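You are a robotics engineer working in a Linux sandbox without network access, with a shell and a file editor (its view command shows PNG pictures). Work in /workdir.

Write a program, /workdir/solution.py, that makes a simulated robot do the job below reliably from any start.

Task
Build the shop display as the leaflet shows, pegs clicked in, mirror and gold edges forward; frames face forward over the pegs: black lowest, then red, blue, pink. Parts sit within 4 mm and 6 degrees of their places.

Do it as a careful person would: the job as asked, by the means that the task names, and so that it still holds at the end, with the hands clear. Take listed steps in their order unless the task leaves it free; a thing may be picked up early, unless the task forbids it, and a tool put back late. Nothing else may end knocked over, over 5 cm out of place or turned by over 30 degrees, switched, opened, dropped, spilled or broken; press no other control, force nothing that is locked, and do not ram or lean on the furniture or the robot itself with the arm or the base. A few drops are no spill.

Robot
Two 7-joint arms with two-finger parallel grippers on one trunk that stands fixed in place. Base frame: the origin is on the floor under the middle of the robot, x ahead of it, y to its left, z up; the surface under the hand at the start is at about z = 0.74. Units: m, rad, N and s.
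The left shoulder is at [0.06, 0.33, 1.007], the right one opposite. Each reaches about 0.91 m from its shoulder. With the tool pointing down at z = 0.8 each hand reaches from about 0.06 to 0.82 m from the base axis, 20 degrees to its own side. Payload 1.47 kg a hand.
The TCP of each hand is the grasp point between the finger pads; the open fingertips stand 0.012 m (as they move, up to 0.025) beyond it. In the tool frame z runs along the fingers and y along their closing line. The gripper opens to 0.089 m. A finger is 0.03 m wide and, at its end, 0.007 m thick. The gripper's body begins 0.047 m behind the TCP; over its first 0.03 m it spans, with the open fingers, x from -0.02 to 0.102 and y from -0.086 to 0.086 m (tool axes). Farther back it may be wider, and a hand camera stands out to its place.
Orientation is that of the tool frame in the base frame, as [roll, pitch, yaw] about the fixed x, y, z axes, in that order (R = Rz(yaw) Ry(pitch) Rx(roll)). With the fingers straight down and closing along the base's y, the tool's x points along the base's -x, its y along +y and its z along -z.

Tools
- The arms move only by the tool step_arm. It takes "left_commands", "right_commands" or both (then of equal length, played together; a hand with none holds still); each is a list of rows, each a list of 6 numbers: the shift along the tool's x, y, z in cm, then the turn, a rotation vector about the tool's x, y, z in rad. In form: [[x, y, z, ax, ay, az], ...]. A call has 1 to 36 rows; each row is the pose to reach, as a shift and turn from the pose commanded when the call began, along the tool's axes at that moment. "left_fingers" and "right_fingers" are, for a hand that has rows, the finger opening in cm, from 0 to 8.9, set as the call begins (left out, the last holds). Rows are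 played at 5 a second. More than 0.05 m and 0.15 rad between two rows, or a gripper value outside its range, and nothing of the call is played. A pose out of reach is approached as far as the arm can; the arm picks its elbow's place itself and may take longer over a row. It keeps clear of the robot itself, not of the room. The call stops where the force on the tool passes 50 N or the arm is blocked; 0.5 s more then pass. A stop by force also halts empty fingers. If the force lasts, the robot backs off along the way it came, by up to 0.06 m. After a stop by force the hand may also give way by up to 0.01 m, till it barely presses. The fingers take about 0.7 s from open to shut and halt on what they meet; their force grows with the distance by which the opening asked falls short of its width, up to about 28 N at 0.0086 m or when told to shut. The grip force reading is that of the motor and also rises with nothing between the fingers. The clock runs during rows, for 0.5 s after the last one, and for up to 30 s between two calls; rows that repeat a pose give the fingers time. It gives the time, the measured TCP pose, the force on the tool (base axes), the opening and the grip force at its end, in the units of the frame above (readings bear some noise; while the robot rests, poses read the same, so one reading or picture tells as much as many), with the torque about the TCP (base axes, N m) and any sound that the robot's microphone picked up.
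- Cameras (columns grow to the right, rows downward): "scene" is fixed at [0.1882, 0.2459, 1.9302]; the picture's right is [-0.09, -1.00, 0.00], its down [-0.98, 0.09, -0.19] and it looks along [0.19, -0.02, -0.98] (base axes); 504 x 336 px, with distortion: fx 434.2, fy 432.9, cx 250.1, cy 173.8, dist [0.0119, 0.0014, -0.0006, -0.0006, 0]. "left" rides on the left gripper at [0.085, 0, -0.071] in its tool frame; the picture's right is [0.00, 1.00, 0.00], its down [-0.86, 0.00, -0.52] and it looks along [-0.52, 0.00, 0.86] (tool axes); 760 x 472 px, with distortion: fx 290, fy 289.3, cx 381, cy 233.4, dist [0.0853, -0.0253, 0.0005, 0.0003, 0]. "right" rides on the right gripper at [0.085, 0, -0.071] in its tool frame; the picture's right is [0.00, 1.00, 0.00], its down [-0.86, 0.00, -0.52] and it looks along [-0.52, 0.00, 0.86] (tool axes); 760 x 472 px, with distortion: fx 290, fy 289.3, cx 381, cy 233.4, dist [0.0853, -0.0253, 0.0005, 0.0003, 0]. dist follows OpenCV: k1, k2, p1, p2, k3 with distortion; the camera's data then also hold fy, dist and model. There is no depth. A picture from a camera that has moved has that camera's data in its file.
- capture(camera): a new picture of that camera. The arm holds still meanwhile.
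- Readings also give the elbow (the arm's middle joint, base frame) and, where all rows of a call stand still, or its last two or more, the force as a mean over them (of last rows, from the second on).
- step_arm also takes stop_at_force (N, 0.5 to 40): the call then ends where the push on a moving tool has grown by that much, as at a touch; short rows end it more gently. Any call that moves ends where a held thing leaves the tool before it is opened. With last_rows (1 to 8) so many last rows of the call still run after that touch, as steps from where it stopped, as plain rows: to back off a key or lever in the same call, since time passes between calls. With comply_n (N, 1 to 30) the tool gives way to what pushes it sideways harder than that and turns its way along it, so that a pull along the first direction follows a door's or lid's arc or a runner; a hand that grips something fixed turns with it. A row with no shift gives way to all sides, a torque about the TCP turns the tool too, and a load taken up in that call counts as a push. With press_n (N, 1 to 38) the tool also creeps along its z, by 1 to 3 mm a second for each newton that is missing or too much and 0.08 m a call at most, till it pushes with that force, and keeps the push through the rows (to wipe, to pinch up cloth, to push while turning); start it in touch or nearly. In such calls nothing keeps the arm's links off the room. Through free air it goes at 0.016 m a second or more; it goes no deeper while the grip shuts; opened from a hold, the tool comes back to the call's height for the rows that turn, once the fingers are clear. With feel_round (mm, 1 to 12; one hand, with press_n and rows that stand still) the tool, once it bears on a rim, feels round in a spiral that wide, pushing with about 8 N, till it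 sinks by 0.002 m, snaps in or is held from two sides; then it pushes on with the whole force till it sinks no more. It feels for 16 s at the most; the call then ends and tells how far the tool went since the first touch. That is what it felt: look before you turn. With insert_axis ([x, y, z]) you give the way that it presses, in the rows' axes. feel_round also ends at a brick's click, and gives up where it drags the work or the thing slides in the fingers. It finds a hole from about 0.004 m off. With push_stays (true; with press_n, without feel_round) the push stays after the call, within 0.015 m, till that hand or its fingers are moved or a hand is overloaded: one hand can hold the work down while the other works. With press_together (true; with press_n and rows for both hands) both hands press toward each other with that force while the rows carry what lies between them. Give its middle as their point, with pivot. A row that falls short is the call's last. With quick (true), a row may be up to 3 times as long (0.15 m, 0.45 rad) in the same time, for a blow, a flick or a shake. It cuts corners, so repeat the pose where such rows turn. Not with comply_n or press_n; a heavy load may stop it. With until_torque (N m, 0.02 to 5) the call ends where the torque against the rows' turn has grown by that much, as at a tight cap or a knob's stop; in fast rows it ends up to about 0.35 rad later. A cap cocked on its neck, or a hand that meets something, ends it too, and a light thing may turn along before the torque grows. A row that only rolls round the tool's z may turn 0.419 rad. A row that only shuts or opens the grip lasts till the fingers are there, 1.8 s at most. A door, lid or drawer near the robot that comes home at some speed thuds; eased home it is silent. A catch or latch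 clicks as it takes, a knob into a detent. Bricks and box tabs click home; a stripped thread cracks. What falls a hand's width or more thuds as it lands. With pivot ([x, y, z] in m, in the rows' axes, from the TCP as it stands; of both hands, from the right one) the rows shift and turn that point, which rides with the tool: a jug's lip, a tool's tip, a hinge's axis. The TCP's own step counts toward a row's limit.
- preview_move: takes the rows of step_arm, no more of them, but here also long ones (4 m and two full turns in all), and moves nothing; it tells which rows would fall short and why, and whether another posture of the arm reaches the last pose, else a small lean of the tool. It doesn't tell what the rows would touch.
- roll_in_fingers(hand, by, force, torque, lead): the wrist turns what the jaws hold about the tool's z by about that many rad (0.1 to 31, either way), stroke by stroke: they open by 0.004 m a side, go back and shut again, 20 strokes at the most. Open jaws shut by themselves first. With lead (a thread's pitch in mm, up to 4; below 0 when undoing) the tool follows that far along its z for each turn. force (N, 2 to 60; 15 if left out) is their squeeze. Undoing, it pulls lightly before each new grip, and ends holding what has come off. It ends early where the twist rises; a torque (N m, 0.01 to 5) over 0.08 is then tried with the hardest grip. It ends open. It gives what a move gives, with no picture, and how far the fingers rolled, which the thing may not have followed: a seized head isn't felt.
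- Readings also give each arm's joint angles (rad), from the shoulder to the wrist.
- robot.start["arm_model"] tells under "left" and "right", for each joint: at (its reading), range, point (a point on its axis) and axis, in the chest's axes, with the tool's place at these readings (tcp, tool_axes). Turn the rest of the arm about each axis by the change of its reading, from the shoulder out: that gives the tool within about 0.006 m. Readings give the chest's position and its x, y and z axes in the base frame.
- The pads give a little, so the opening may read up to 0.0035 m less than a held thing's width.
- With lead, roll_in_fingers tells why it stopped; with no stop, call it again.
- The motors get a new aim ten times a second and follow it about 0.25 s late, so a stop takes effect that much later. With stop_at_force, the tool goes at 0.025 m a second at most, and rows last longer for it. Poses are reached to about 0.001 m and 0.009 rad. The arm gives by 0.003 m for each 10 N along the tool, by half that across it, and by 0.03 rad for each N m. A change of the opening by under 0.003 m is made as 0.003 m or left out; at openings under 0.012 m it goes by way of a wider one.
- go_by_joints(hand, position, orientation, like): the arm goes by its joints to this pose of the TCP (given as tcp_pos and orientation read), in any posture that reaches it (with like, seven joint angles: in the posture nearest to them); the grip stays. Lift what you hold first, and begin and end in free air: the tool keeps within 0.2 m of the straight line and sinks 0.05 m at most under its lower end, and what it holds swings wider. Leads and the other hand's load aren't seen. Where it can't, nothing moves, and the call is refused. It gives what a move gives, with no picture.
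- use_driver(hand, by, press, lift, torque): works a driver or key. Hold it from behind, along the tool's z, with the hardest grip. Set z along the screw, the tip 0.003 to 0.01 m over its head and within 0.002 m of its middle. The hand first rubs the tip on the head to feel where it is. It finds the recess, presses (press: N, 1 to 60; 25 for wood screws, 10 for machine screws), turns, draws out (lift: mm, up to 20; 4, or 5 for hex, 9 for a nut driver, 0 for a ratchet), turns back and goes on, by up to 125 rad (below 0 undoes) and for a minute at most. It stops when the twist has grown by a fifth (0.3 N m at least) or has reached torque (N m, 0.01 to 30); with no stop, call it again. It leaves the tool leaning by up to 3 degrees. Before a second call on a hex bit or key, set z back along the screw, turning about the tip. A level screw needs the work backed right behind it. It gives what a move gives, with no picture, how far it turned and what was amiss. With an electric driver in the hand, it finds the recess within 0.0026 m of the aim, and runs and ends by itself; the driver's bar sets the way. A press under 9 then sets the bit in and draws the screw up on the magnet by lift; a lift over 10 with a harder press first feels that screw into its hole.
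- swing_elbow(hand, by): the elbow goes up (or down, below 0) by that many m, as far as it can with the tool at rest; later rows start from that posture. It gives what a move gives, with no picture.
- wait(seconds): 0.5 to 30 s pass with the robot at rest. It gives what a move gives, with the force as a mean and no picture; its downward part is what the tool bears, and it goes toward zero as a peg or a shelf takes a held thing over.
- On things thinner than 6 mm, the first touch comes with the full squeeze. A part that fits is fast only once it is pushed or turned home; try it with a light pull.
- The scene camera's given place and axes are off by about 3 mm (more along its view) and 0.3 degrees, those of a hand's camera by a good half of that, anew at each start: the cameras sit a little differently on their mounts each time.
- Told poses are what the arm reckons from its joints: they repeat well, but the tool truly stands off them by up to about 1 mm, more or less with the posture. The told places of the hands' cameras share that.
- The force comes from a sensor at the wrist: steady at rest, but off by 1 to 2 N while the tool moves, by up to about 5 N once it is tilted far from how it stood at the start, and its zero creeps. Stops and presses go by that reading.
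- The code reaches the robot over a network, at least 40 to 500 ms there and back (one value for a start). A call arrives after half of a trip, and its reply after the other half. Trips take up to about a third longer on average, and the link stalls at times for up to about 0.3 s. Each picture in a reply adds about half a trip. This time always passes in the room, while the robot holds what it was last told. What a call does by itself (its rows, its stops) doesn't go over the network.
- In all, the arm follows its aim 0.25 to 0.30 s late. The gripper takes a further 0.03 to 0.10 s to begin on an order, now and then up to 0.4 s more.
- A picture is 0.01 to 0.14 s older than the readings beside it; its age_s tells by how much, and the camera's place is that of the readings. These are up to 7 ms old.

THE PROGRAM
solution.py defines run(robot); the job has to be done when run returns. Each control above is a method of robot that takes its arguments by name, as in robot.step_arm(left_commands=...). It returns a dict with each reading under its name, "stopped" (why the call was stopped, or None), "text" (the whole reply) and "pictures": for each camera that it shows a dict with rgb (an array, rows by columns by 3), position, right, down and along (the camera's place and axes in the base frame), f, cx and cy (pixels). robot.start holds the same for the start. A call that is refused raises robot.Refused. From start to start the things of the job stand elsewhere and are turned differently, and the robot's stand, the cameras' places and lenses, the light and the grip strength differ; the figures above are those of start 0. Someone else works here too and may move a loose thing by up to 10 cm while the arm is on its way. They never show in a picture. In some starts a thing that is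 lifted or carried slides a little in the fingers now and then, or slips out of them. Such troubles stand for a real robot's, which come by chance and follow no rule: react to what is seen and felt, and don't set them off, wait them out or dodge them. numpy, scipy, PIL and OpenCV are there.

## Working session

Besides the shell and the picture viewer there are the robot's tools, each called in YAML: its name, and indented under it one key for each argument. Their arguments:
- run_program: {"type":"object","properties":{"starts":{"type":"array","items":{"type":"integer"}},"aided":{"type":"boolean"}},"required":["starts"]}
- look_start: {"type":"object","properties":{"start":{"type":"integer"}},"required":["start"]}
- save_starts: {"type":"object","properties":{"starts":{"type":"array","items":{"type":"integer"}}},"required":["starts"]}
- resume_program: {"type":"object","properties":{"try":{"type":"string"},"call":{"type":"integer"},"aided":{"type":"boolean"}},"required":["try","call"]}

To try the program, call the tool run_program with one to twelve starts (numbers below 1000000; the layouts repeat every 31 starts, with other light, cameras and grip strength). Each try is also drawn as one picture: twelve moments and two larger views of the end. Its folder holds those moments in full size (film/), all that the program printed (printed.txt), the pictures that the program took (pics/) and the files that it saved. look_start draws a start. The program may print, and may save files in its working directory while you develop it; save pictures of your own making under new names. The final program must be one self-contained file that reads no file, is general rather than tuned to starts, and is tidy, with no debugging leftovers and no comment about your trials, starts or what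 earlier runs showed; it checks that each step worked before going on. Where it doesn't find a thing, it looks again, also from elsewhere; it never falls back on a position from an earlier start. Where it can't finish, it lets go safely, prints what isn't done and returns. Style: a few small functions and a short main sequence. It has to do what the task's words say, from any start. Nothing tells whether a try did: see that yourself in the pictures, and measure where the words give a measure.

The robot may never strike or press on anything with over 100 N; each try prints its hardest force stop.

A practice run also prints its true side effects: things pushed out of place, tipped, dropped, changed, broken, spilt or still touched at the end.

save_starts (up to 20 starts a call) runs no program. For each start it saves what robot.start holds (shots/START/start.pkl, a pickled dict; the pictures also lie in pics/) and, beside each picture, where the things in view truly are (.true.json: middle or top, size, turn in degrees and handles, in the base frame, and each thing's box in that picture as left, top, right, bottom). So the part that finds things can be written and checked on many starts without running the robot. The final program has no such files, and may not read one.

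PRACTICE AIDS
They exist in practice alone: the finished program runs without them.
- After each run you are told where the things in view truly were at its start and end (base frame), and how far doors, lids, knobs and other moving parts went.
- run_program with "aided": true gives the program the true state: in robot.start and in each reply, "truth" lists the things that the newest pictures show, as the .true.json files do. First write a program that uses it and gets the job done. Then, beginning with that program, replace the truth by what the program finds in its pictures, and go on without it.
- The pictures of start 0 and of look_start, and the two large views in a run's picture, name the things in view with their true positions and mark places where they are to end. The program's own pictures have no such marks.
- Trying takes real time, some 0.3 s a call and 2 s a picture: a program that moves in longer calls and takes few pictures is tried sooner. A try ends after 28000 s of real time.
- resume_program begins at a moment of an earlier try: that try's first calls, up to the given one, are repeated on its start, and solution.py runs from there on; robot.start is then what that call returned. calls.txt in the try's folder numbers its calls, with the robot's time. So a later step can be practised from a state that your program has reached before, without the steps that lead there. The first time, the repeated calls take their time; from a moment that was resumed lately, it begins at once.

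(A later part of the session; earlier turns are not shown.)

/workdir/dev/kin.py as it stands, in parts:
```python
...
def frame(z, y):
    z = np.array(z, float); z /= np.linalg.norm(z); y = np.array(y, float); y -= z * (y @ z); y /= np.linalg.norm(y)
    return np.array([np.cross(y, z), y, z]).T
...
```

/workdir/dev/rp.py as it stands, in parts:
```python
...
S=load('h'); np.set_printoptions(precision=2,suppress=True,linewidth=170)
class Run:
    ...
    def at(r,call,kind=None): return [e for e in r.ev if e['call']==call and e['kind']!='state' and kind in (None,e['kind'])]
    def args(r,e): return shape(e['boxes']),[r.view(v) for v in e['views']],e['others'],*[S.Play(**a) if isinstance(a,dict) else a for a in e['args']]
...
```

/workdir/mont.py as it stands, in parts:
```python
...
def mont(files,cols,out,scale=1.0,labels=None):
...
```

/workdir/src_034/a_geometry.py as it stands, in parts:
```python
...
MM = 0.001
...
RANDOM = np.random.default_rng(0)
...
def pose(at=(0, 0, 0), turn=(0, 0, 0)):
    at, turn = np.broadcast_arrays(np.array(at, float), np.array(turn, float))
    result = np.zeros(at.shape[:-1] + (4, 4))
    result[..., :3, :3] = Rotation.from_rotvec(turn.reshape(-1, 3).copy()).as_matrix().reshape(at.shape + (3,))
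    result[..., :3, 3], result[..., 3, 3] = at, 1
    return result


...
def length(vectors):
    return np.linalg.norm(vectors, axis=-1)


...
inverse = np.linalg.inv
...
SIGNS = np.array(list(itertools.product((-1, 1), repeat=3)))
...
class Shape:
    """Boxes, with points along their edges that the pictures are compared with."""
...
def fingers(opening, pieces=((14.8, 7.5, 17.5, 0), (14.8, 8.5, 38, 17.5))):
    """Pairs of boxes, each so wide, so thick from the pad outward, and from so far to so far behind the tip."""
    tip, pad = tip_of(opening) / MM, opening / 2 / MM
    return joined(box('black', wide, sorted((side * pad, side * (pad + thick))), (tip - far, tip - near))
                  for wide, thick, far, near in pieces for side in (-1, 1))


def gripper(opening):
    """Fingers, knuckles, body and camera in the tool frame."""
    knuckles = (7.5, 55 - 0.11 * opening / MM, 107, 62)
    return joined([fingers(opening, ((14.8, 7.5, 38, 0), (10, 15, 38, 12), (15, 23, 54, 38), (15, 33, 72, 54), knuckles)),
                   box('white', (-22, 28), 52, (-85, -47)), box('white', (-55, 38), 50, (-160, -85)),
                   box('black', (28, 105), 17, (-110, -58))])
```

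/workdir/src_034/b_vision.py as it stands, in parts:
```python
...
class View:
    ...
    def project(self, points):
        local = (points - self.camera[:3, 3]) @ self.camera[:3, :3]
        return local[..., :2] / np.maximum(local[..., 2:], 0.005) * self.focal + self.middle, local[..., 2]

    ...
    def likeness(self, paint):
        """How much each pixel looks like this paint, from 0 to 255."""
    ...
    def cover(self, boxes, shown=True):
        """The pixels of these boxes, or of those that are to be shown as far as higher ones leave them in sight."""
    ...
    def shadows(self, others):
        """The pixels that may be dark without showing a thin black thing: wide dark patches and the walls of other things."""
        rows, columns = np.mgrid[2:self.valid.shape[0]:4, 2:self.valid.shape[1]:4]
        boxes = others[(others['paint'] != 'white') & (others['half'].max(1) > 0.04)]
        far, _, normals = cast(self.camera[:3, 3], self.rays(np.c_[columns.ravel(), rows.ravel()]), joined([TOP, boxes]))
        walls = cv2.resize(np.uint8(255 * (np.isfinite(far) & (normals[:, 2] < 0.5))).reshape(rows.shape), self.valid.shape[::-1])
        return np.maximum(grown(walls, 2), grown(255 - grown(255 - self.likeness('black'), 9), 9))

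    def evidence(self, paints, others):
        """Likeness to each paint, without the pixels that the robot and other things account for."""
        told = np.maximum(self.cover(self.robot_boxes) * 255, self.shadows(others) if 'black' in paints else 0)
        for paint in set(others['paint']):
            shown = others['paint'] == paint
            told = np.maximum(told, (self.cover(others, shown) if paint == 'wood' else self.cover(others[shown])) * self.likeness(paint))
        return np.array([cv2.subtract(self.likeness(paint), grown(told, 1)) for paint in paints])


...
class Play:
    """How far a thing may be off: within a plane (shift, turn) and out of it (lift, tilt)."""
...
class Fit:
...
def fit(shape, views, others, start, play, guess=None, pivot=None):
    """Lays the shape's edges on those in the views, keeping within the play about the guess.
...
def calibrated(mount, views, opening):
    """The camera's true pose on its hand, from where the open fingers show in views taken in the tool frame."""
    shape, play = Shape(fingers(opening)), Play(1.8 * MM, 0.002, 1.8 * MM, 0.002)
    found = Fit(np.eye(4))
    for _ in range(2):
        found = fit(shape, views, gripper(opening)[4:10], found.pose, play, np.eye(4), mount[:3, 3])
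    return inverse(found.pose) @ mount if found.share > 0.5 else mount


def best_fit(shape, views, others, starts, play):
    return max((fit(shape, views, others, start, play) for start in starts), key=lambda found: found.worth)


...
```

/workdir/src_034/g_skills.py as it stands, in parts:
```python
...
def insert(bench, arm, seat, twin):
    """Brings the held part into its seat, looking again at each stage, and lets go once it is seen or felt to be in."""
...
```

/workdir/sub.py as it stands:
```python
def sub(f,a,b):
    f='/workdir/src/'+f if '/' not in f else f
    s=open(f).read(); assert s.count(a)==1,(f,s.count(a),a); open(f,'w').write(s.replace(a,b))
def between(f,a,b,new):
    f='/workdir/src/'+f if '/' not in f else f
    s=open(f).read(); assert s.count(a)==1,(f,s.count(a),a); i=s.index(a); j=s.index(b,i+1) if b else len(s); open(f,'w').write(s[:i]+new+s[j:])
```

```bash
cd /workdir; ls dev; wc -l dev/*.py | tail -60; sed -n 150,210p src/d_parts.py
```

```text
bad.pk
both.sh
build.sh
col.pk
col.py
col2.py
cs.py
cs2.py
cs3.py
dry.py
ev.py
exp17.py
exp27.py
falls.py
falls1.pkl
fb.py
fe.py
fr.py
fv.py
hp.py
hue.py
ins.py
kin.py
lg.py
lib0.py
lib1.py
off.py
pegs.py
pegs2.py
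rest.pk
rp.py
sr.py
sr2.py
sv.py
sv2.py
sv3.py
t1.py
t2.py
t3.py
t4.py
t5.py
t57.py
t57b.py
t57c.py
t6.py
t64.py
t7.py
t77.py
t78.py
t78b.py
t8.py
tm.py
topview.py
trace.py
why.py
widths.py
wrap.txt
   24 dev/col.py
   13 dev/col2.py
   15 dev/cs.py
   13 dev/cs2.py
   16 dev/cs3.py
   86 dev/dry.py
   43 dev/ev.py
   27 dev/exp17.py
   32 dev/exp27.py
   36 dev/falls.py
   21 dev/fb.py
   16 dev/fe.py
   11 dev/fr.py
   14 dev/fv.py
   18 dev/hp.py
   11 dev/hue.py
   23 dev/ins.py
   51 dev/kin.py
   15 dev/lg.py
   56 dev/lib0.py
   60 dev/lib1.py
   39 dev/off.py
   16 dev/pegs.py
   25 dev/pegs2.py
   61 dev/rp.py
   28 dev/sr.py
   13 dev/sr2.py
   16 dev/sv.py
   30 dev/sv2.py
   12 dev/sv3.py
    8 dev/t1.py
   11 dev/t2.py
   12 dev/t3.py
    8 dev/t4.py
   10 dev/t5.py
   10 dev/t57.py
   15 dev/t57b.py
   16 dev/t57c.py
   17 dev/t6.py
   14 dev/t64.py
   82 dev/t7.py
    9 dev/t77.py
   14 dev/t78.py
   14 dev/t78b.py
   24 dev/t8.py
   16 dev/tm.py
   12 dev/topview.py
  146 dev/trace.py
   20 dev/why.py
   17 dev/widths.py
 1316 total
FRAME_LIES = [(turn, 0, 0) for turn in (0, 90, -75, -110, -147)]
KINDS = {kind.name: kind for kind in (
    Kind('plinth', PLINTH),
    Kind('side panel', PANEL, ((0, 90, 0), (0, -90, 0)), grasps=panel_grasps(), depth=12),
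    Kind('shelf', SHELF, grasps=shelf_grasps(), depth=5, sidestep=4),
    Kind('peg', PEG, (FLAT[0], (180, 0, 0)), [(0, 0, turn) for turn in range(0, 360, 30)], peg_grasps(), depth=5, push=5),
    Kind('mirror', MIRROR, FLAT, grasps=mirror_grasps(), depth=34),
    Kind('header', HEADER, ((0, 0, 0), *FLAT), TWO_SIDED, sign_grasps(150, 12, 40), depth=12, blank=((-31, -25), (13, 27)), push=8),
    Kind('name plate', PLATE, FLAT, TWO_SIDED, sign_grasps(100, 4, 34), depth=6, drop=4, blank=((-38, 38), (12, 16)), push=8),
    *(Kind(f'{paint} frame', shape, FRAME_LIES, grasps=frame_grasps(), depth=16, push=0, wobble=0.08)
      for paint, shape in FRAMES.items()))}


@dataclass(eq=False)
class Thing:
    kind: Kind
    pose: np.ndarray
    lost: bool = False
    fallen: bool = False
    missing: bool = False

    def __post_init__(self):
        self.origin, self.shunned, self.remedies = self.pose, np.zeros((2, len(self.kind.grasps))), []

    def boxes(self):
        return moved(self.kind.shape.boxes, self.pose)

    def centre(self):
        return place(self.pose, self.kind.shape.centre)

    def on_rails(self):
        return self.kind.shape is SHELF and not self.fallen


@dataclass(eq=False)
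class Seat:
    """A place in the display, in the plinth's frame, with the seats that bear it and the thing that is in it."""
    kind: Kind
    at: np.ndarray
    on: list
    thing: Thing = None
    clicked: bool = True

    def __post_init__(self):
        self.shunned = np.zeros((2, len(self.kind.grasps)))
        self.leeway = 1 if self.kind.push else 0.8  # The misfit that passes; it grows a little with each check.


def leaflet_seats():
    """The plinth's seat and then all others in the order of the leaflet."""
    def seat(name, at, *on):
        return Seat(KINDS[name], pose(np.multiply(at, MM)), list(on))

    plinth = seat('plinth', (0, 0, 0))
    panels = [seat('side panel', (x, 9, 8), plinth) for x in (78, -78)]
    shelves = [seat('shelf', (0, 50 * k - 77, 42 + 28 * k), *panels) for k in range(4)]
    pegs = [seat('peg', (0, 50 * k - 88, 42 + 28 * k), shelves[k]) for k in range(4)]
    mirror = seat('mirror', (0, 109, 124), *panels)
    signs = [seat('header', (0, 109, 224), mirror), seat('name plate', (0, -116, 10), plinth)]
    frames = [seat(f'{paint} frame', (0, 50 * k - 86.3, 47 + 28 * k), shelves[k], pegs[k]) for k, paint in enumerate(FRAMES)]
    return [plinth, *panels, *shelves, *pegs, mirror, *signs, *frames]
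```

```bash
cd /workdir && cat dev/dry.py; cat dev/falls.py; cat dev/fb.py; sed -n 95,146p dev/trace.py; grep -n "MIRROR_RACK\|PANEL_RACK\|^MIRROR\|^RAILS" -A2 src/a_geometry.py | head -40
```

```text
# dry run: exact kinematics, perception that confirms what is believed
import sys; sys.path.insert(0,'/workdir'); sys.path.insert(0,'/workdir/dev')
L=list(map(int,sys.argv[1:])); sys.argv=['x']; from off import *; import traceback,re
from scipy.spatial.transform import Rotation
class Mock:
    Refused=KeyError
    def __init__(m,B): m.B=B; m.t=0; m.pics=0; m.next_width=None; m.state={a.side:[a.aim.copy(),a.joints.copy(),0.089] for a in B.arms}; m.bear=False
    def reply(m,text=''):
        r=dict(stopped=None,text=text)
        for s,(T,q,w) in m.state.items(): r.update({s+'_tcp_pos':T[:3,3],s+'_orientation':Rotation.from_matrix(T[:3,:3]).as_euler('xyz'),s+'_joint angles':q,s+'_gripper_width':w,s+'_force':np.zeros(3),s+'_moment':np.zeros(3)})
        return r
    def go_by_joints(m,hand,position,orientation,like): m.state[hand][1]=np.array(like); m.t+=3; LOG.append('go'); return m.reply()
    def step_arm(m,**k):
        text=''
        for a in m.B.arms:
            rows=k.get(a.side+'_commands')
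            if rows is None: continue
            st=m.state[a.side]; rows=np.array(rows); P=st[0]@S.pose(rows[:,:3]/100,rows[:,3:]); assert len(rows)<=36
            d,an=S.offset(np.r_[st[0][None],P[:-1]],P); assert d.max()<0.0501 and an.max()<0.1501,(d.max(),an.max())
            Q=a.chain.track(st[1],P); bad=((Q<a.chain.low-0.15-[0,0,0,.4,0,0,.07])|(Q>a.chain.high+0.15+np.eye(7)[6]*.07)).any(1)|(S.offset(a.chain.forward(Q)[0],P)[0]>0.003)
            n=bad.argmax() if bad.any() else len(P)
            if bad.any(): text='out of reach'; LOG.append('REACH'+str(Q[n].round(2))+f'{n}/{len(P)} {S.offset(a.chain.forward(Q)[0],P)[0][n]*1000:.0f}mm '+'>'.join(f.name for f in traceback.extract_stack()[-7:-2]))
            if n: st[0],st[1]=P[n-1],Q[n-1]
            m.t+=n*0.2+0.8
            f=k.get(a.side+'_fingers')
            if f is not None: st[2]=f/100 if f>0 else m.next_width if m.next_width else st[2] if a.held else 0
        return m.reply(text)
def bear(arm,force,rounds): arm.robot.t+=1.6; arm.clicks+=force>15
S.Arm.bear=bear
LOG=[]
fh=S.find_hole
def find_hole(arm,kind,home,along,step): S.touch_down(arm,home,0.0075); arm.robot.t+=4; return True
S.find_hole=find_hole
ci=S.click_in
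def click_in(arm,top): ci(arm,top); return True
S.click_in=click_in
pd=S.plan_drag
def plan_drag(B,t):
    p=pd(B,t)
    if p: LOG.append(p[0].side[0]+str((S.inverse(t.pose)[:3,:3]@p[2]*1000).round())+str((S.place(S.inverse(t.pose),S.place(p[1],0.024*S.Z))*1000).round())+str(p[1][:3,2].round(1))); t.pose=S.pose(p[2])@t.pose
    return None if not p else p
def drag(B,t): return bool(plan_drag(B,t))
S.drag=drag
import warnings; warnings.simplefilter('ignore')
S.glass_side=lambda where,views,others:where
S.measure=lambda bench,thing,guess,views:S.Fit(guess,90,100)
rt=S.Arm.route
def route(arm,goal,obs):
    r=rt(arm,goal,obs)
    if r is None: LOG.append('noroute')
    return r
S.Arm.route=route
def note(name):
    f=getattr(S,name)
    def g(*a):
        t=[x for x in a if isinstance(x,(S.Thing,S.Seat))]; LOG.append(dict(set_aside='ASIDE:',unblock='UNBLOCK:',draw_display='DRAW',put_down='put',hand_over='H',insert='',seek='SEEK:',drag='DRAG:',lift_out='LIFT:')[name]+(t[0].kind.name[:3] if t else ''))
        if name=='draw_display': B=a[0]; LOG[-1]+=str(((B.site-B.plinth.pose)[:2,3]*1000).round())+f'{np.degrees(S.turn_of(B.site@S.inverse(B.plinth.pose))[2]):.0f}'
        return f(*a)
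    setattr(S,name,g)
for n in 'set_aside unblock draw_display put_down hand_over insert drag lift_out'.split(): note(n)
co=S.close_on
def close_on(arm,thing,grasp):
    arm.robot.next_width=grasp['width']
    try: co(arm,thing,grasp)
    finally: arm.robot.next_width=None
S.close_on=close_on
def look(B,arm): arm.robot.pics+=1; return types.SimpleNamespace(camera=arm.pose@arm.mount)
S.Bench.look=look; S.overview=lambda B:[]; S.survey=lambda B,v:None
S.refit=lambda shape,views,others,starts,play,roam:S.Fit(starts[0],90,100); S.fit=lambda shape,views,others,start,play,**k:S.Fit(start,90,100)
def seek(B,t):
    if t.remedies and t.remedies[-1].__name__=='g': t.lost=False; LOG.append('seek'); return
    sp=S.free_spots(B,t,t.kind.resting[0],B.boxes(t),50); t.pose=sp[np.argmin(sp[:,0,3]+abs(sp[:,1,3]))]; t.lost=False; LOG.append('SEEK:'+t.kind.name[:3])
S.seek=seek; S.print=lambda *a:LOG.append('['+' '.join(map(str,a))+']')
Bench=S.Bench
for s in L:
    S.Bench=Bench; B=scene(s); m=Mock(B); LOG.clear(); t0=time.time()
    for a in B.arms: a.robot=m
    class F:
        park=Bench.park
        def __new__(c,r): return B
    S.Bench=F
    try: S.run(m)
    except Exception: traceback.print_exc()
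    line=' '.join(LOG).replace('the hands can not get at the','noget').replace('there is no way to put the','noput')
    for _ in range(3): line=re.sub(r'((?:\S+ ){1,12}?)\1+',lambda m:m[1]+'*'+str(len(m[0])//len(m[1]))+' ',line)
    print(f'{s:2d}',line.replace('[the display is built]','OK')[:600],f'robot {m.t:.0f}s pics {m.pics} cpu {time.time()-t0:.0f}s',flush=True)
# plausible fallen poses by quasi-static descent; saved for planning tests
from rp import *
R=np.random.default_rng(int(sys.argv[1]))
def body(kind):
    b=kind.shape.boxes; return b[b['half'].min(1)>0.0002] if kind.shape is not S.SHELF else kind.hull
def settle(kind,P,obs,its=130):
    b=body(kind); c=kind.shape.centre if kind.shape is not S.PEG else np.array([0,0,0.0115]); size=kind.shape.size
    def gap(P): return S.clearance(S.moved(b,P),obs,0.004 if small else 0.03)
    small=False
    for _ in range(25): P=S.pose(-np.outer(np.maximum(gap(P),0),S.Z))@P
    small=True
    for it in range(its):
        sc=R.choice([0.3,0.12,0.04],len(P))[:,None]*(1-0.7*it/its)
        st=R.normal(size=(len(P),6))*sc*np.r_[[size*0.12]*2,0,1,1,0.3]
        Q=S.nudged(P,c,st); need=0.22*S.length(st[:,:2])+0.02*size*np.abs(st[:,5])+2e-5
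        Q=S.pose(-np.outer(need,S.Z))@Q; g=gap(Q); ok=g>0
        if ok.any():
            W=Q[ok]; g=g[ok]
            for _ in range(2): W=S.pose(-np.outer(np.maximum(g-1e-5,0),S.Z))@W; g=gap(W)
            P[ok]=W
    return P
out=[]
runs=[d.split('/')[-1] for d in glob.glob('/workdir/runs/030_start*')+glob.glob('/workdir/runs/029_start*')]
t0=time.time()
while time.time()-t0<float(sys.argv[2]):
    name=R.choice(runs); r=Run(name); evs=[e for e in r.ev if e['kind']=='state' and e['name']=='bring']; e=evs[R.integers(len(evs))]
    B=r.bench(e['call'],'bring'); seat=next((s for s in B.seats if not s.thing),None)
    if seat is None or not B.loose(seat.kind): continue
    t=B.loose(seat.kind)[0]; n=6; k=t.kind
    a,b=t.centre(),S.place(B.plinth.pose@seat.at,k.shape.centre)
    at=a+(b-a)*R.uniform(0.1,1,(n,1))+R.normal(size=(n,3))*0.03; at[:,2]=1.2
    P=S.pose(at,R.normal(size=(n,3))*0.7)@S.pose(turn=np.outer(R.uniform(0,6.3,n),S.Z))@S.pose(-k.shape.centre)
    obs=S.joined([S.TOP,B.boxes(t)]); obs=obs[obs['half'].min(1)>0.0002]
    P=settle(k,P,obs,400)
    out+=[(name,e['call'],B.things.index(t),p) for p in P if S.within(B.outline,S.place(p,k.shape.centre))>0.01]
pickle.dump(out,open(f'/workdir/dev/falls{sys.argv[1]}.pkl','wb')); print(len(out))
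from fe import *
def render(B,t,eye,W=300,H=220,f=420):
    c=t.centre(); z=S.unit(c-eye); x=S.unit(np.cross(z,S.Z)); y=np.cross(z,x)
    u,v=np.meshgrid(np.arange(W)-W/2,np.arange(H)-H/2); rays=(u.ravel()[:,None]*x+v.ravel()[:,None]*y)/f+z
    others=B.boxes(t); others=others[S.length(others['pose'][:,:3,3]-c)-S.length(others['half'])<0.2]
    boxes=S.joined([S.TOP,others,t.boxes()]); col=dict(table=(90,160,120),wood=(200,150,90),shade=(30,30,30),navy=(60,60,120),white=(235,235,235),gold=(230,190,30),grey=(150,150,150),glass=(90,110,120),teal=(0,160,160),red=(220,30,30),black=(20,20,20),blue=(30,70,240),pink=(250,160,190),purple=(130,40,160),card=(190,130,60))
    C=np.array([col[p] for p in boxes['paint']],float); C[-len(t.boxes()):]=(255,0,255)
    im=[]
    for part in np.array_split(rays,12):
        far,k,n=S.cast(eye,part,boxes); im.append(C[k]*(0.65+0.35*(n@S.unit(np.array([-.4,.3,.9]))))[:,None])
    return np.concatenate(im).reshape(H,W,3).astype(np.uint8)[...,::-1].copy()
def sheet(ids,out='view/a.png',cols=6):
    ims,labels=[],[]
    for i in ids:
        B,t=case(i); c=t.centre(); side=np.sign((c-B.plinth.pose[:3,3])[1])
        ims.append(render(B,t,c+(-0.16,0.05*side,0.33),250,190,380)); labels.append(f'{i}')
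    mont(ims,cols,out,labels=labels)
if __name__=='__main__':
    bad=pickle.load(open('/workdir/dev/bad.pk','rb'))
    ids=[i for i in bad if any(w in case(i)[1].kind.name for w in sys.argv[1].split(','))]
    sheet(ids[::max(1,len(ids)//30)][:30])
    if _ONLY and _T['index'] not in _ONLY: return
    if all(s.thing or s.kind.shape is PEG for s in seat.on) and not (seat.kind.shape is PEG and _T.get('nopeg')):
        try: _fill(bench, seat)
        except (Trouble, _Skip) as e: print('GAVE UP', seat.kind.name); _log('GAVE UP ' + seat.kind.name); _T['nopeg'] = _T.get('nopeg') or seat.kind.shape is PEG
    _T['seat'] = 0
_follow, _DICE = Arm.follow, np.random.default_rng()
def _to_gap(arm, path):
    b, t, n = _T['bench'], arm.held, 1500
    side = np.sign(place(inverse(b.plinth.pose), t.origin[:3, 3])[0])
    at = _DICE.uniform((0.108, -0.06, 0.04), (0.125, 0.08, 0.2), (n, 3)) * (side, 1, 1)
    if 'frame' in t.kind.name: at = _DICE.uniform((0.05, -0.06, 0.06), (0.125, 0.06, 0.25), (n, 3)) * (side, 1, 1)
    turn = pose(turn=np.outer(_DICE.normal(size=n) * 0.5, b.plinth.pose[:3, 1])) @ pose(turn=np.outer(_DICE.uniform(0, 6.3, n), Z)) @ pose(turn=turn_of(t.pose))
    P = pose(place(b.plinth.pose, at)) @ turn @ pose(-t.kind.shape.centre); tools = P @ inverse(arm.grip); q, ok = arm.chain.solve(tools)
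    ok &= (clearance(arm.bodies(q), b.obstacles(arm)) > 0.008) & (np.abs(P[:, :3, 0] @ b.plinth.pose[:3, 1]) > 0.93)
    for k, in cheapest(np.where(ok, at[:, 2] + strain(q) / 50, np.inf), 4):
        r = arm.route(tools[k], b.obstacles(arm))
        if r is not None: return r
    return path[:max(2, int(len(path) * _DICE.uniform(0.1, 0.95)))]
def _dropping(arm, path, opening):
    if arm.held and arm.held.origin is not None and _T.get('index') in _DROPS and len(path) > 7 and arm.held.kind is leaflet_seats()[_T['index']].kind:
        _DROPS.remove(_T['index']); _follow(arm, _to_gap(arm, path), opening)
        _log('FORCED DROP ' + _where(arm.held.pose)); thing, arm.held = arm.held, None; arm.set_fingers(arm.width + 0.02); arm.robot.wait(seconds=1)
        thing.fallen, thing.lost, thing.pose = True, True, lowered(thing); arm.set_fingers(0.03)
        raise Trouble(f'the {thing.kind.name} slipped out of the fingers')
    return _follow(arm, path, opening)
Arm.follow = _dropping
_inspect = inspect
def inspect(bench):
    if all(s.thing for s in bench.seats): _inspect(bench)
class _Robot:
    def __init__(self, robot): self._r = robot
    def __getattr__(self, name):
        f = getattr(self._r, name)
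        if name in ('start', 'Refused'): return f
        def g(**k):
            if _T['clock'] > _LIMIT: raise _Enough
            r = f(**k); _T['call'] += 1; _T['clock'] = r.get('clock', _T['clock'])
            if name == 'capture':
                r['pictures'][k['camera']]['file'] = f"{_T['call']:03d}_{k['camera']}"; _T['truth'] = r.get('truth') or []; _log('picture ' + k['camera'])
            else:
                s = k.get('hand') or ('left' if 'left_commands' in k else 'right')
                opt = ' '.join(f'{a.split("_")[-1] if "fing" in a else a}={np.round(b, 1)}' for a, b in k.items() if 'commands' not in a and a not in ('insert_axis', 'hand', 'position', 'orientation', 'like'))
                heard = ' '.join(l for l in r['text'].split('\n') if "reach" in l or l.split(":")[0] not in r or l.startswith('stopped') and r['stopped'])
                _log(f"{name[:4]} {s[0]} n={len(k.get(s + '_commands', ()))} {opt} -> {_f(r[s + '_tcp_pos'])} F{_f(r[s + '_force'], 1)}{' M' + _f(r[s + '_moment'], 1, 2) if r['stopped'] else ''}{' SNAP' * ('snap' in r['text'])} w{r[s + '_gripper_width'] * 1000:.1f} {heard[:230]}" + (' q' + _f(r[s + '_joint angles'], 1, 2) if len(k.get(s + '_commands', ())) > 6 and 'stop_at_force' not in k else ''))
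            return r
        return g
_run = run
def run(robot):
    try: _run(_Robot(robot))
    except _Enough: print('time limit')
    except Exception: _log(traceback.format_exc()); print(traceback.format_exc()[-400:])
    print(f"clock {_T['clock']:.0f} calls {_T['call']} cpu {time.process_time() - _T['cpu']:.0f}")
193:MIRROR = Shape(box('white', 90, 2, (0, 100)), box('white', 30, 2, (100, 112)), box('glass', 71, (-2.1, -2), (16, 94)))
194-HEADER = Shape(box('teal', 75, 6, (0, 40)))
195-PLATE = Shape(box('red', 50, 2, (0, 34)))
--
199:RAILS = Shape(*(box('grey', (x - 6, x + 6), 150, (0, 12)) for x in (-50, 50)))
200:PANEL_RACK = Shape(box('grey', 37, 120, (0, 17)))
201:MIRROR_RACK = Shape(box('grey', (-200, 100), (-87, 13), (0, 17)))
202-DISH = Shape(box('purple', 25, 25, (0, 15)))
203-CARTON = Shape(box('card', 80, 55, (0, 90)))
```

```bash
cd /workdir && cat > /tmp/v.py <<'EOF'
import sys; sys.path.insert(0,'/workdir/dev')
from rp import *
r=Run('034_140')
e=[e for e in r.at(452) if e['kind']=='find'][0]
sh,vs,others,*args=r.args(e)
ims=[]
for v in vs:
    c=v.project(np.array([[.612,-.008,.763]]))[0][0].astype(int); a=np.clip(c-(150,100),0,(460,272)); crop=lambda im:cv2.resize(im[a[1]:a[1]+200,a[0]:a[0]+300],None,fx=1.6,fy=1.6)
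    g=lambda m:np.dstack([m]*3)
    ims+=[crop(v.rgb[...,::-1]),crop(g(v.likeness('black'))),crop(g(v.evidence(['black'],others)[0])),crop(g(v.shadows(others)))]
mont(ims,4,'view/a.png')
print([ (k) for k,f in r.files.items() if 448<int(k.split('_')[0])<520])
EOF
OMP_NUM_THREADS=1 python /tmp/v.py; sed -n 180,200p src/a_geometry.py
```

```text
['450_left', '452_left', '454_left', '456_left', '461_right', '463_right', '465_right', '467_right', '471_left', '473_left', '475_left', '477_left', '479_left', '481_left', '483_left', '485_left', '487_left', '489_left', '491_left', '493_left', '496_right', '498_right', '500_right', '502_right', '505_left', '507_left', '509_left', '511_left', '513_left', '515_left', '517_left', '519_left']
    return Shape(*(wire(paint, np.multiply(points, (side, 1, 1)), 3.6, wide) for side in (-1, 1) for points, wide in front),
                 wire(paint, inner, 2, 3.8), wire(paint, outer, 2, 3.8))


PLINTH = Shape(box('wood', 98, 128, (0, 17.5)), box('shade', 50.3, (-118.3, -113.7), (17.5, 17.6)),
               *(box('shade', (x - 2.8, x + 2.8), (-102.3, 120.3), (17.5, 17.6)) for x in (-78, 78)),
               *(box('wood', span, 128, (17.5, 20)) for span in ((-98, -90), (90, 98))),
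               *(box('wood', 98, span, (17.5, 20)) for span in ((-128, -124), (124, 128))))
PANEL = side_panel()
SHELF = Shape(box('white', 90, (-20, 24), (0, 5)), box('gold', 90, (-24, -20), (0, 5)),
              box('shade', 2.7, (-13.7, -8.3), (-0.1, 5.1)),
              *(box('shade', (x - 2.9, x + 2.9), 10.4, (-0.1, 5.1)) for x in (-78, 78)))
PEG = Shape(cylinder('gold', 3, (0, 5)), cylinder('gold', 6.5, (5, 17), 12), cylinder('gold', 5, (16.8, 20.8)))
MIRROR = Shape(box('white', 90, 2, (0, 100)), box('white', 30, 2, (100, 112)), box('glass', 71, (-2.1, -2), (16, 94)))
HEADER = Shape(box('teal', 75, 6, (0, 40)))
PLATE = Shape(box('red', 50, 2, (0, 34)))
FRAMES = {paint: spectacles(paint) for paint in ('black', 'red', 'blue', 'pink')}

TOP = box('table', (-300, 1500), 1500, (0, TABLE / MM))
RAILS = Shape(*(box('grey', (x - 6, x + 6), 150, (0, 12)) for x in (-50, 50)))
PANEL_RACK = Shape(box('grey', 37, 120, (0, 17)))
```

View /workdir/view/a.png

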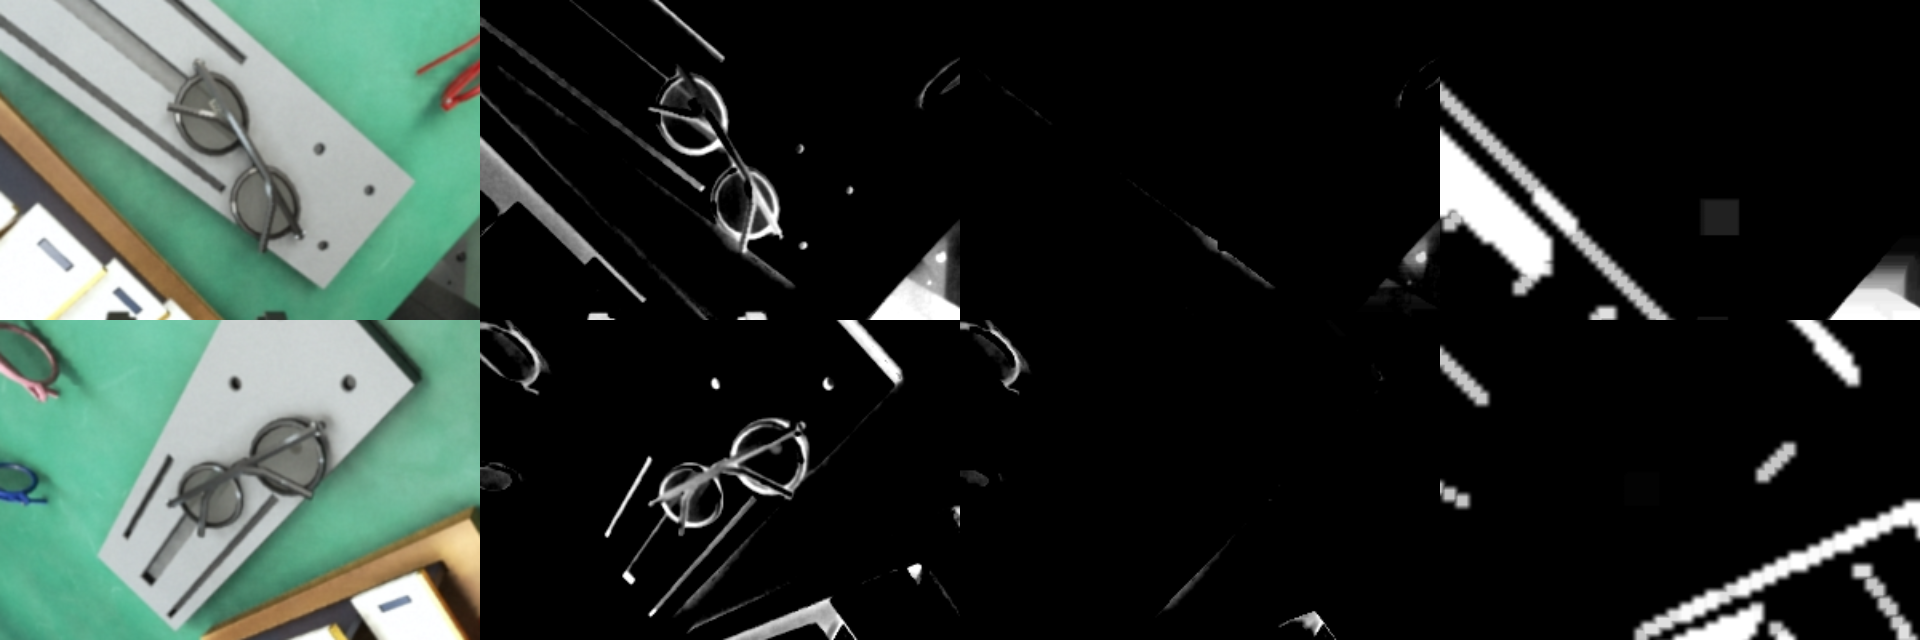

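```bash
cd /workdir && cat > /tmp/e2.py <<'EOF'
from sub import *
sub('b_vision.py', '''        told = np.maximum(self.cover(self.robot_boxes) * 255, self.shadows(others) if 'black' in paints else 0)
        for paint in set(others['paint']):
''', '''        told, known = self.cover(self.robot_boxes) * 255, set(others['paint'])
        if 'black' in paints:
            told, known = np.maximum(told, self.shadows(others)), known - {'grey'}
        for paint in known:
''')
sub('b_vision.py', '''    found = Fit(np.eye(4))
    for _ in range(2):
        found = fit(shape, views, gripper(opening)[4:10], found.pose, play, np.eye(4), mount[:3, 3])
    return inverse(found.pose) @ mount if found.share > 0.5 else mount
''', '''    found = Fit(np.eye(4))
    for shifts in (SIGNS * 2.5 * MM, SIGNS * 2 * MM, np.zeros((1, 3))):
        fits = [fit(shape, views, gripper(opening)[4:10], start, play, np.eye(4), mount[:3, 3]) for start in pose(shifts) @ found.pose]
        found = max(fits, key=lambda each: each.share)
    return inverse(found.pose) @ mount if found.share > 0.45 else mount
''')
EOF
PYTHONPATH=/workdir python /tmp/e2.py && grep -n "^SIGNS" src/*.py && cat > /tmp/cal.py <<'EOF'
import sys; sys.path.insert(0,'/workdir/dev')
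from rp import *
rng=np.random.default_rng(1)
for d in sorted(glob.glob('/workdir/runs/034_*')+glob.glob('/workdir/runs/032_*'))[int(sys.argv[1])::2]:
    r=Run(d.split('/')[-1]); es=[e for e in r.ev if e['kind']=='fit'][:4]
    line=d.split('/')[-1]
    for e in (es[1],es[3]):
        sh,vs,others,*args=r.args(e); m0=vs[0].camera.copy(); t0=time.time()
        base=S.calibrated(m0,vs,0.0887); dt=time.time()-t0; old=S.inverse(e['result']['pose'])@m0
        errs=[]
        for k in range(6):
            m=S.pose(m0[:3,:3]@(rng.normal(size=3)*(2.2,2.2,4)*1e-3))@base
            for v in vs: v.camera=m
            c=S.calibrated(m,vs,0.0887); errs.append(f"{S.length((m-base)[:3,3])*1000:.0f}>{S.length((c-base)[:3,3])*1000:.1f}")
        line+=f" | {S.length((base-old)[:3,3])*1000:.1f} {dt:.1f}s "+' '.join(errs)
    print(line,flush=True)
EOF
(OMP_NUM_THREADS=1 python /tmp/cal.py 0 > /tmp/c0.txt 2>&1 &  OMP_NUM_THREADS=1 python /tmp/cal.py 1 > /tmp/c1.txt 2>&1; wait); cat /tmp/c0.txt /tmp/c1.txt
```

```text
src/a_geometry.py:64:SIGNS = np.array(list(itertools.product((-1, 1), repeat=3)))
032_start100 | 0.1 0.3s 2>0.2 4>0.2 2>0.2 2>0.1 3>0.0 2>0.2 | 0.1 0.3s 2>0.1 5>0.2 7>0.2 1>0.1 5>0.1 5>0.1
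032_start107 | 0.1 0.3s 4>0.1 4>0.1 2>0.1 2>0.1 3>0.1 3>0.1 | 0.1 0.3s 5>0.1 3>0.1 4>0.1 3>0.2 7>0.1 3>0.1
032_start109 | 0.0 0.3s 3>0.1 6>0.1 3>0.0 6>0.1 4>0.1 2>0.2 | 0.0 0.3s 2>0.1 9>0.1 6>0.1 4>0.0 5>0.1 6>0.1
032_start115 | 0.0 0.3s 5>0.1 3>0.1 3>0.0 4>0.1 11>0.1 7>0.2 | 0.0 0.3s 5>0.1 3>0.1 1>0.1 4>0.1 5>0.1 3>0.1
032_start93 | 0.3 0.3s 2>0.0 5>0.1 5>0.1 7>0.1 9>0.1 2>0.1 | 0.3 0.3s 3>0.3 5>0.1 1>0.3 1>0.3 5>0.2 6>0.3
032_start96 | 0.1 0.3s 4>0.1 8>0.2 6>0.1 5>0.1 6>0.1 4>0.0 | 0.1 0.3s 8>0.1 5>0.1 5>0.0 5>0.1 2>0.1 5>0.0
034_start125 | 0.1 0.3s 2>0.0 3>0.0 3>0.0 4>0.1 3>0.1 8>0.0 | 0.1 0.3s 6>0.0 5>0.0 1>0.1 6>0.1 4>0.2 1>0.0
034_start129 | 0.3 0.3s 3>0.0 2>0.0 4>0.0 6>0.0 3>0.0 4>0.0 | 0.3 0.3s 10>0.1 8>0.1 7>0.1 3>0.1 4>0.0 3>0.0
034_start134 | 0.3 0.2s 5>0.1 4>0.1 3>0.1 4>0.1 2>0.0 2>0.1 | 0.3 0.2s 3>0.0 6>0.1 3>0.1 3>0.1 5>0.1 3>0.1
034_start140 | 0.3 0.2s 4>0.0 4>0.0 3>0.1 3>0.1 10>0.2 3>0.0 | 0.3 0.2s 3>0.0 3>0.1 2>0.1 4>0.1 4>0.1 3>0.1
034_start144 | 0.3 0.3s 4>0.1 5>0.1 4>0.1 8>0.1 6>0.0 5>0.1 | 0.3 0.3s 2>0.2 5>0.1 2>0.2 4>0.1 2>0.2 7>0.0
034_start151 | 0.1 0.3s 4>0.1 4>0.1 8>0.2 3>0.1 10>0.1 3>0.1 | 0.2 0.2s 5>0.2 3>0.1 1>0.1 2>0.1 3>0.2 4>0.1
032_start104 | 0.1 0.3s 2>0.2 4>0.1 2>0.1 2>0.1 3>0.1 2>0.2 | 0.1 0.3s 2>0.1 5>0.4 7>0.1 1>0.2 5>0.1 5>0.1
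032_start108 | 0.1 0.3s 4>0.1 4>0.0 2>0.1 2>0.0 3>0.1 3>0.1 | 0.2 0.2s 5>0.2 3>0.2 4>0.2 3>0.0 7>0.2 3>0.0
032_start112 | 0.1 0.3s 3>0.1 6>0.1 3>0.0 6>0.1 4>0.1 2>0.1 | 0.1 0.3s 2>0.1 9>0.1 6>0.0 4>0.0 5>0.0 6>0.0
032_start121 | 0.1 0.3s 5>0.1 3>0.0 3>0.1 4>0.0 11>0.1 7>0.1 | 0.1 0.3s 5>0.1 3>0.0 1>0.1 4>0.0 5>0.0 3>0.1
032_start95 | 0.1 0.3s 2>0.1 5>0.0 5>0.1 7>0.2 9>0.1 2>0.1 | 0.1 0.3s 3>0.1 5>0.1 1>0.1 1>0.1 5>0.2 6>0.1
032_start97 | 0.1 0.3s 4>0.1 8>0.2 6>0.0 5>0.1 6>0.1 4>0.0 | 0.1 0.2s 8>7.8 5>0.2 5>0.2 5>0.2 2>0.2 5>0.2
034_start127 | 0.3 0.3s 2>0.1 3>0.1 3>0.1 4>0.1 3>0.1 8>0.0 | 0.3 0.3s 6>0.2 5>0.1 1>0.1 6>0.2 4>0.1 1>0.1
034_start132 | 0.0 0.3s 3>0.1 2>0.1 4>0.1 6>0.1 3>0.1 4>0.1 | 6.5 0.3s 10>0.1 8>7.6 7>0.1 3>0.2 4>0.1 3>0.0
034_start136 | 0.3 0.2s 5>0.1 4>0.0 3>0.0 4>0.0 2>0.1 2>0.1 | 0.3 0.2s 3>0.1 6>0.1 3>0.0 3>0.0 5>0.1 3>0.0
034_start142 | 0.1 0.3s 4>0.1 4>0.1 3>0.1 3>0.0 10>0.1 3>0.1 | 0.1 0.2s 3>0.1 3>0.0 2>0.1 4>0.2 4>0.1 3>0.2
034_start150 | 0.3 0.3s 4>0.1 5>0.1 4>0.1 8>0.1 6>0.1 5>0.0 | 0.3 0.2s 2>0.1 5>0.1 2>0.1 4>0.1 2>0.1 7>0.1
034_start153 | 0.0 0.3s 4>0.1 4>0.1 8>0.2 3>0.1 10>0.1 3>0.1 | 0.0 0.3s 5>0.1 3>0.1 1>0.1 2>0.0 3>0.1 4>0.0
```

```bash
cd /workdir && cat > /tmp/e3.py <<'EOF'
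from sub import *
between('b_vision.py', "def calibrated(", "def best_fit(", '''def calibrated(mount, views, opening):
    """The camera's true pose on its hand, from where the open fingers show in views taken in the tool frame."""
    shape, others, play = Shape(fingers(opening)), gripper(opening)[4:10], Play(1.8 * MM, 0.002, 1.8 * MM, 0.002)
    found = Fit(np.eye(4))
    for spread, count in ((3 * MM, 40), (2 * MM, 20), (0, 1)):
        starts = pose(RANDOM.normal(size=(count, 3)) * spread) @ found.pose
        found = max((fit(shape, views, others, start, play, np.eye(4), mount[:3, 3]) for start in starts), key=lambda each: each.share)
    return inverse(found.pose) @ mount if found.share > 0.45 else mount


''')
EOF
cat sub.py; PYTHONPATH=/workdir python /tmp/e3.py && grep -n "def calibrated" -A14 src/b_vision.py; (OMP_NUM_THREADS=1 python /tmp/cal.py 0 > /tmp/c0.txt 2>&1 &  OMP_NUM_THREADS=1 python /tmp/cal.py 1 > /tmp/c1.txt 2>&1; wait); cat /tmp/c0.txt /tmp/c1.txt | grep -oE '>[0-9.]+' | tr -d '>' | sort -n | tail -4; grep 132 /tmp/c1.txt
```

```text
def sub(f,a,b):
    f='/workdir/src/'+f if '/' not in f else f
    s=open(f).read(); assert s.count(a)==1,(f,s.count(a),a); open(f,'w').write(s.replace(a,b))
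def between(f,a,b,new):
    f='/workdir/src/'+f if '/' not in f else f
    s=open(f).read(); assert s.count(a)==1,(f,s.count(a),a); i=s.index(a); j=s.index(b,i+1) if b else len(s); open(f,'w').write(s[:i]+new+s[j:])
303:def calibrated(mount, views, opening):
304-    """The camera's true pose on its hand, from where the open fingers show in views taken in the tool frame."""
305-    shape, others, play = Shape(fingers(opening)), gripper(opening)[4:10], Play(1.8 * MM, 0.002, 1.8 * MM, 0.002)
306-    found = Fit(np.eye(4))
307-    for spread, count in ((3 * MM, 40), (2 * MM, 20), (0, 1)):
308-        starts = pose(RANDOM.normal(size=(count, 3)) * spread) @ found.pose
309-        found = max((fit(shape, views, others, start, play, np.eye(4), mount[:3, 3]) for start in starts), key=lambda each: each.share)
310-    return inverse(found.pose) @ mount if found.share > 0.45 else mount
311-
312-
313-def best_fit(shape, views, others, starts, play):
314-    return max((fit(shape, views, others, start, play) for start in starts), key=lambda found: found.worth)
315-
316-
317-def turned_round(shape, where):
0.3
0.4
0.4
0.5
034_start132 | 0.0 0.8s 3>0.1 2>0.1 4>0.1 6>0.1 3>0.1 4>0.1 | 6.5 0.8s 10>0.1 8>0.1 7>0.1 3>0.1 4>0.1 3>0.0
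```

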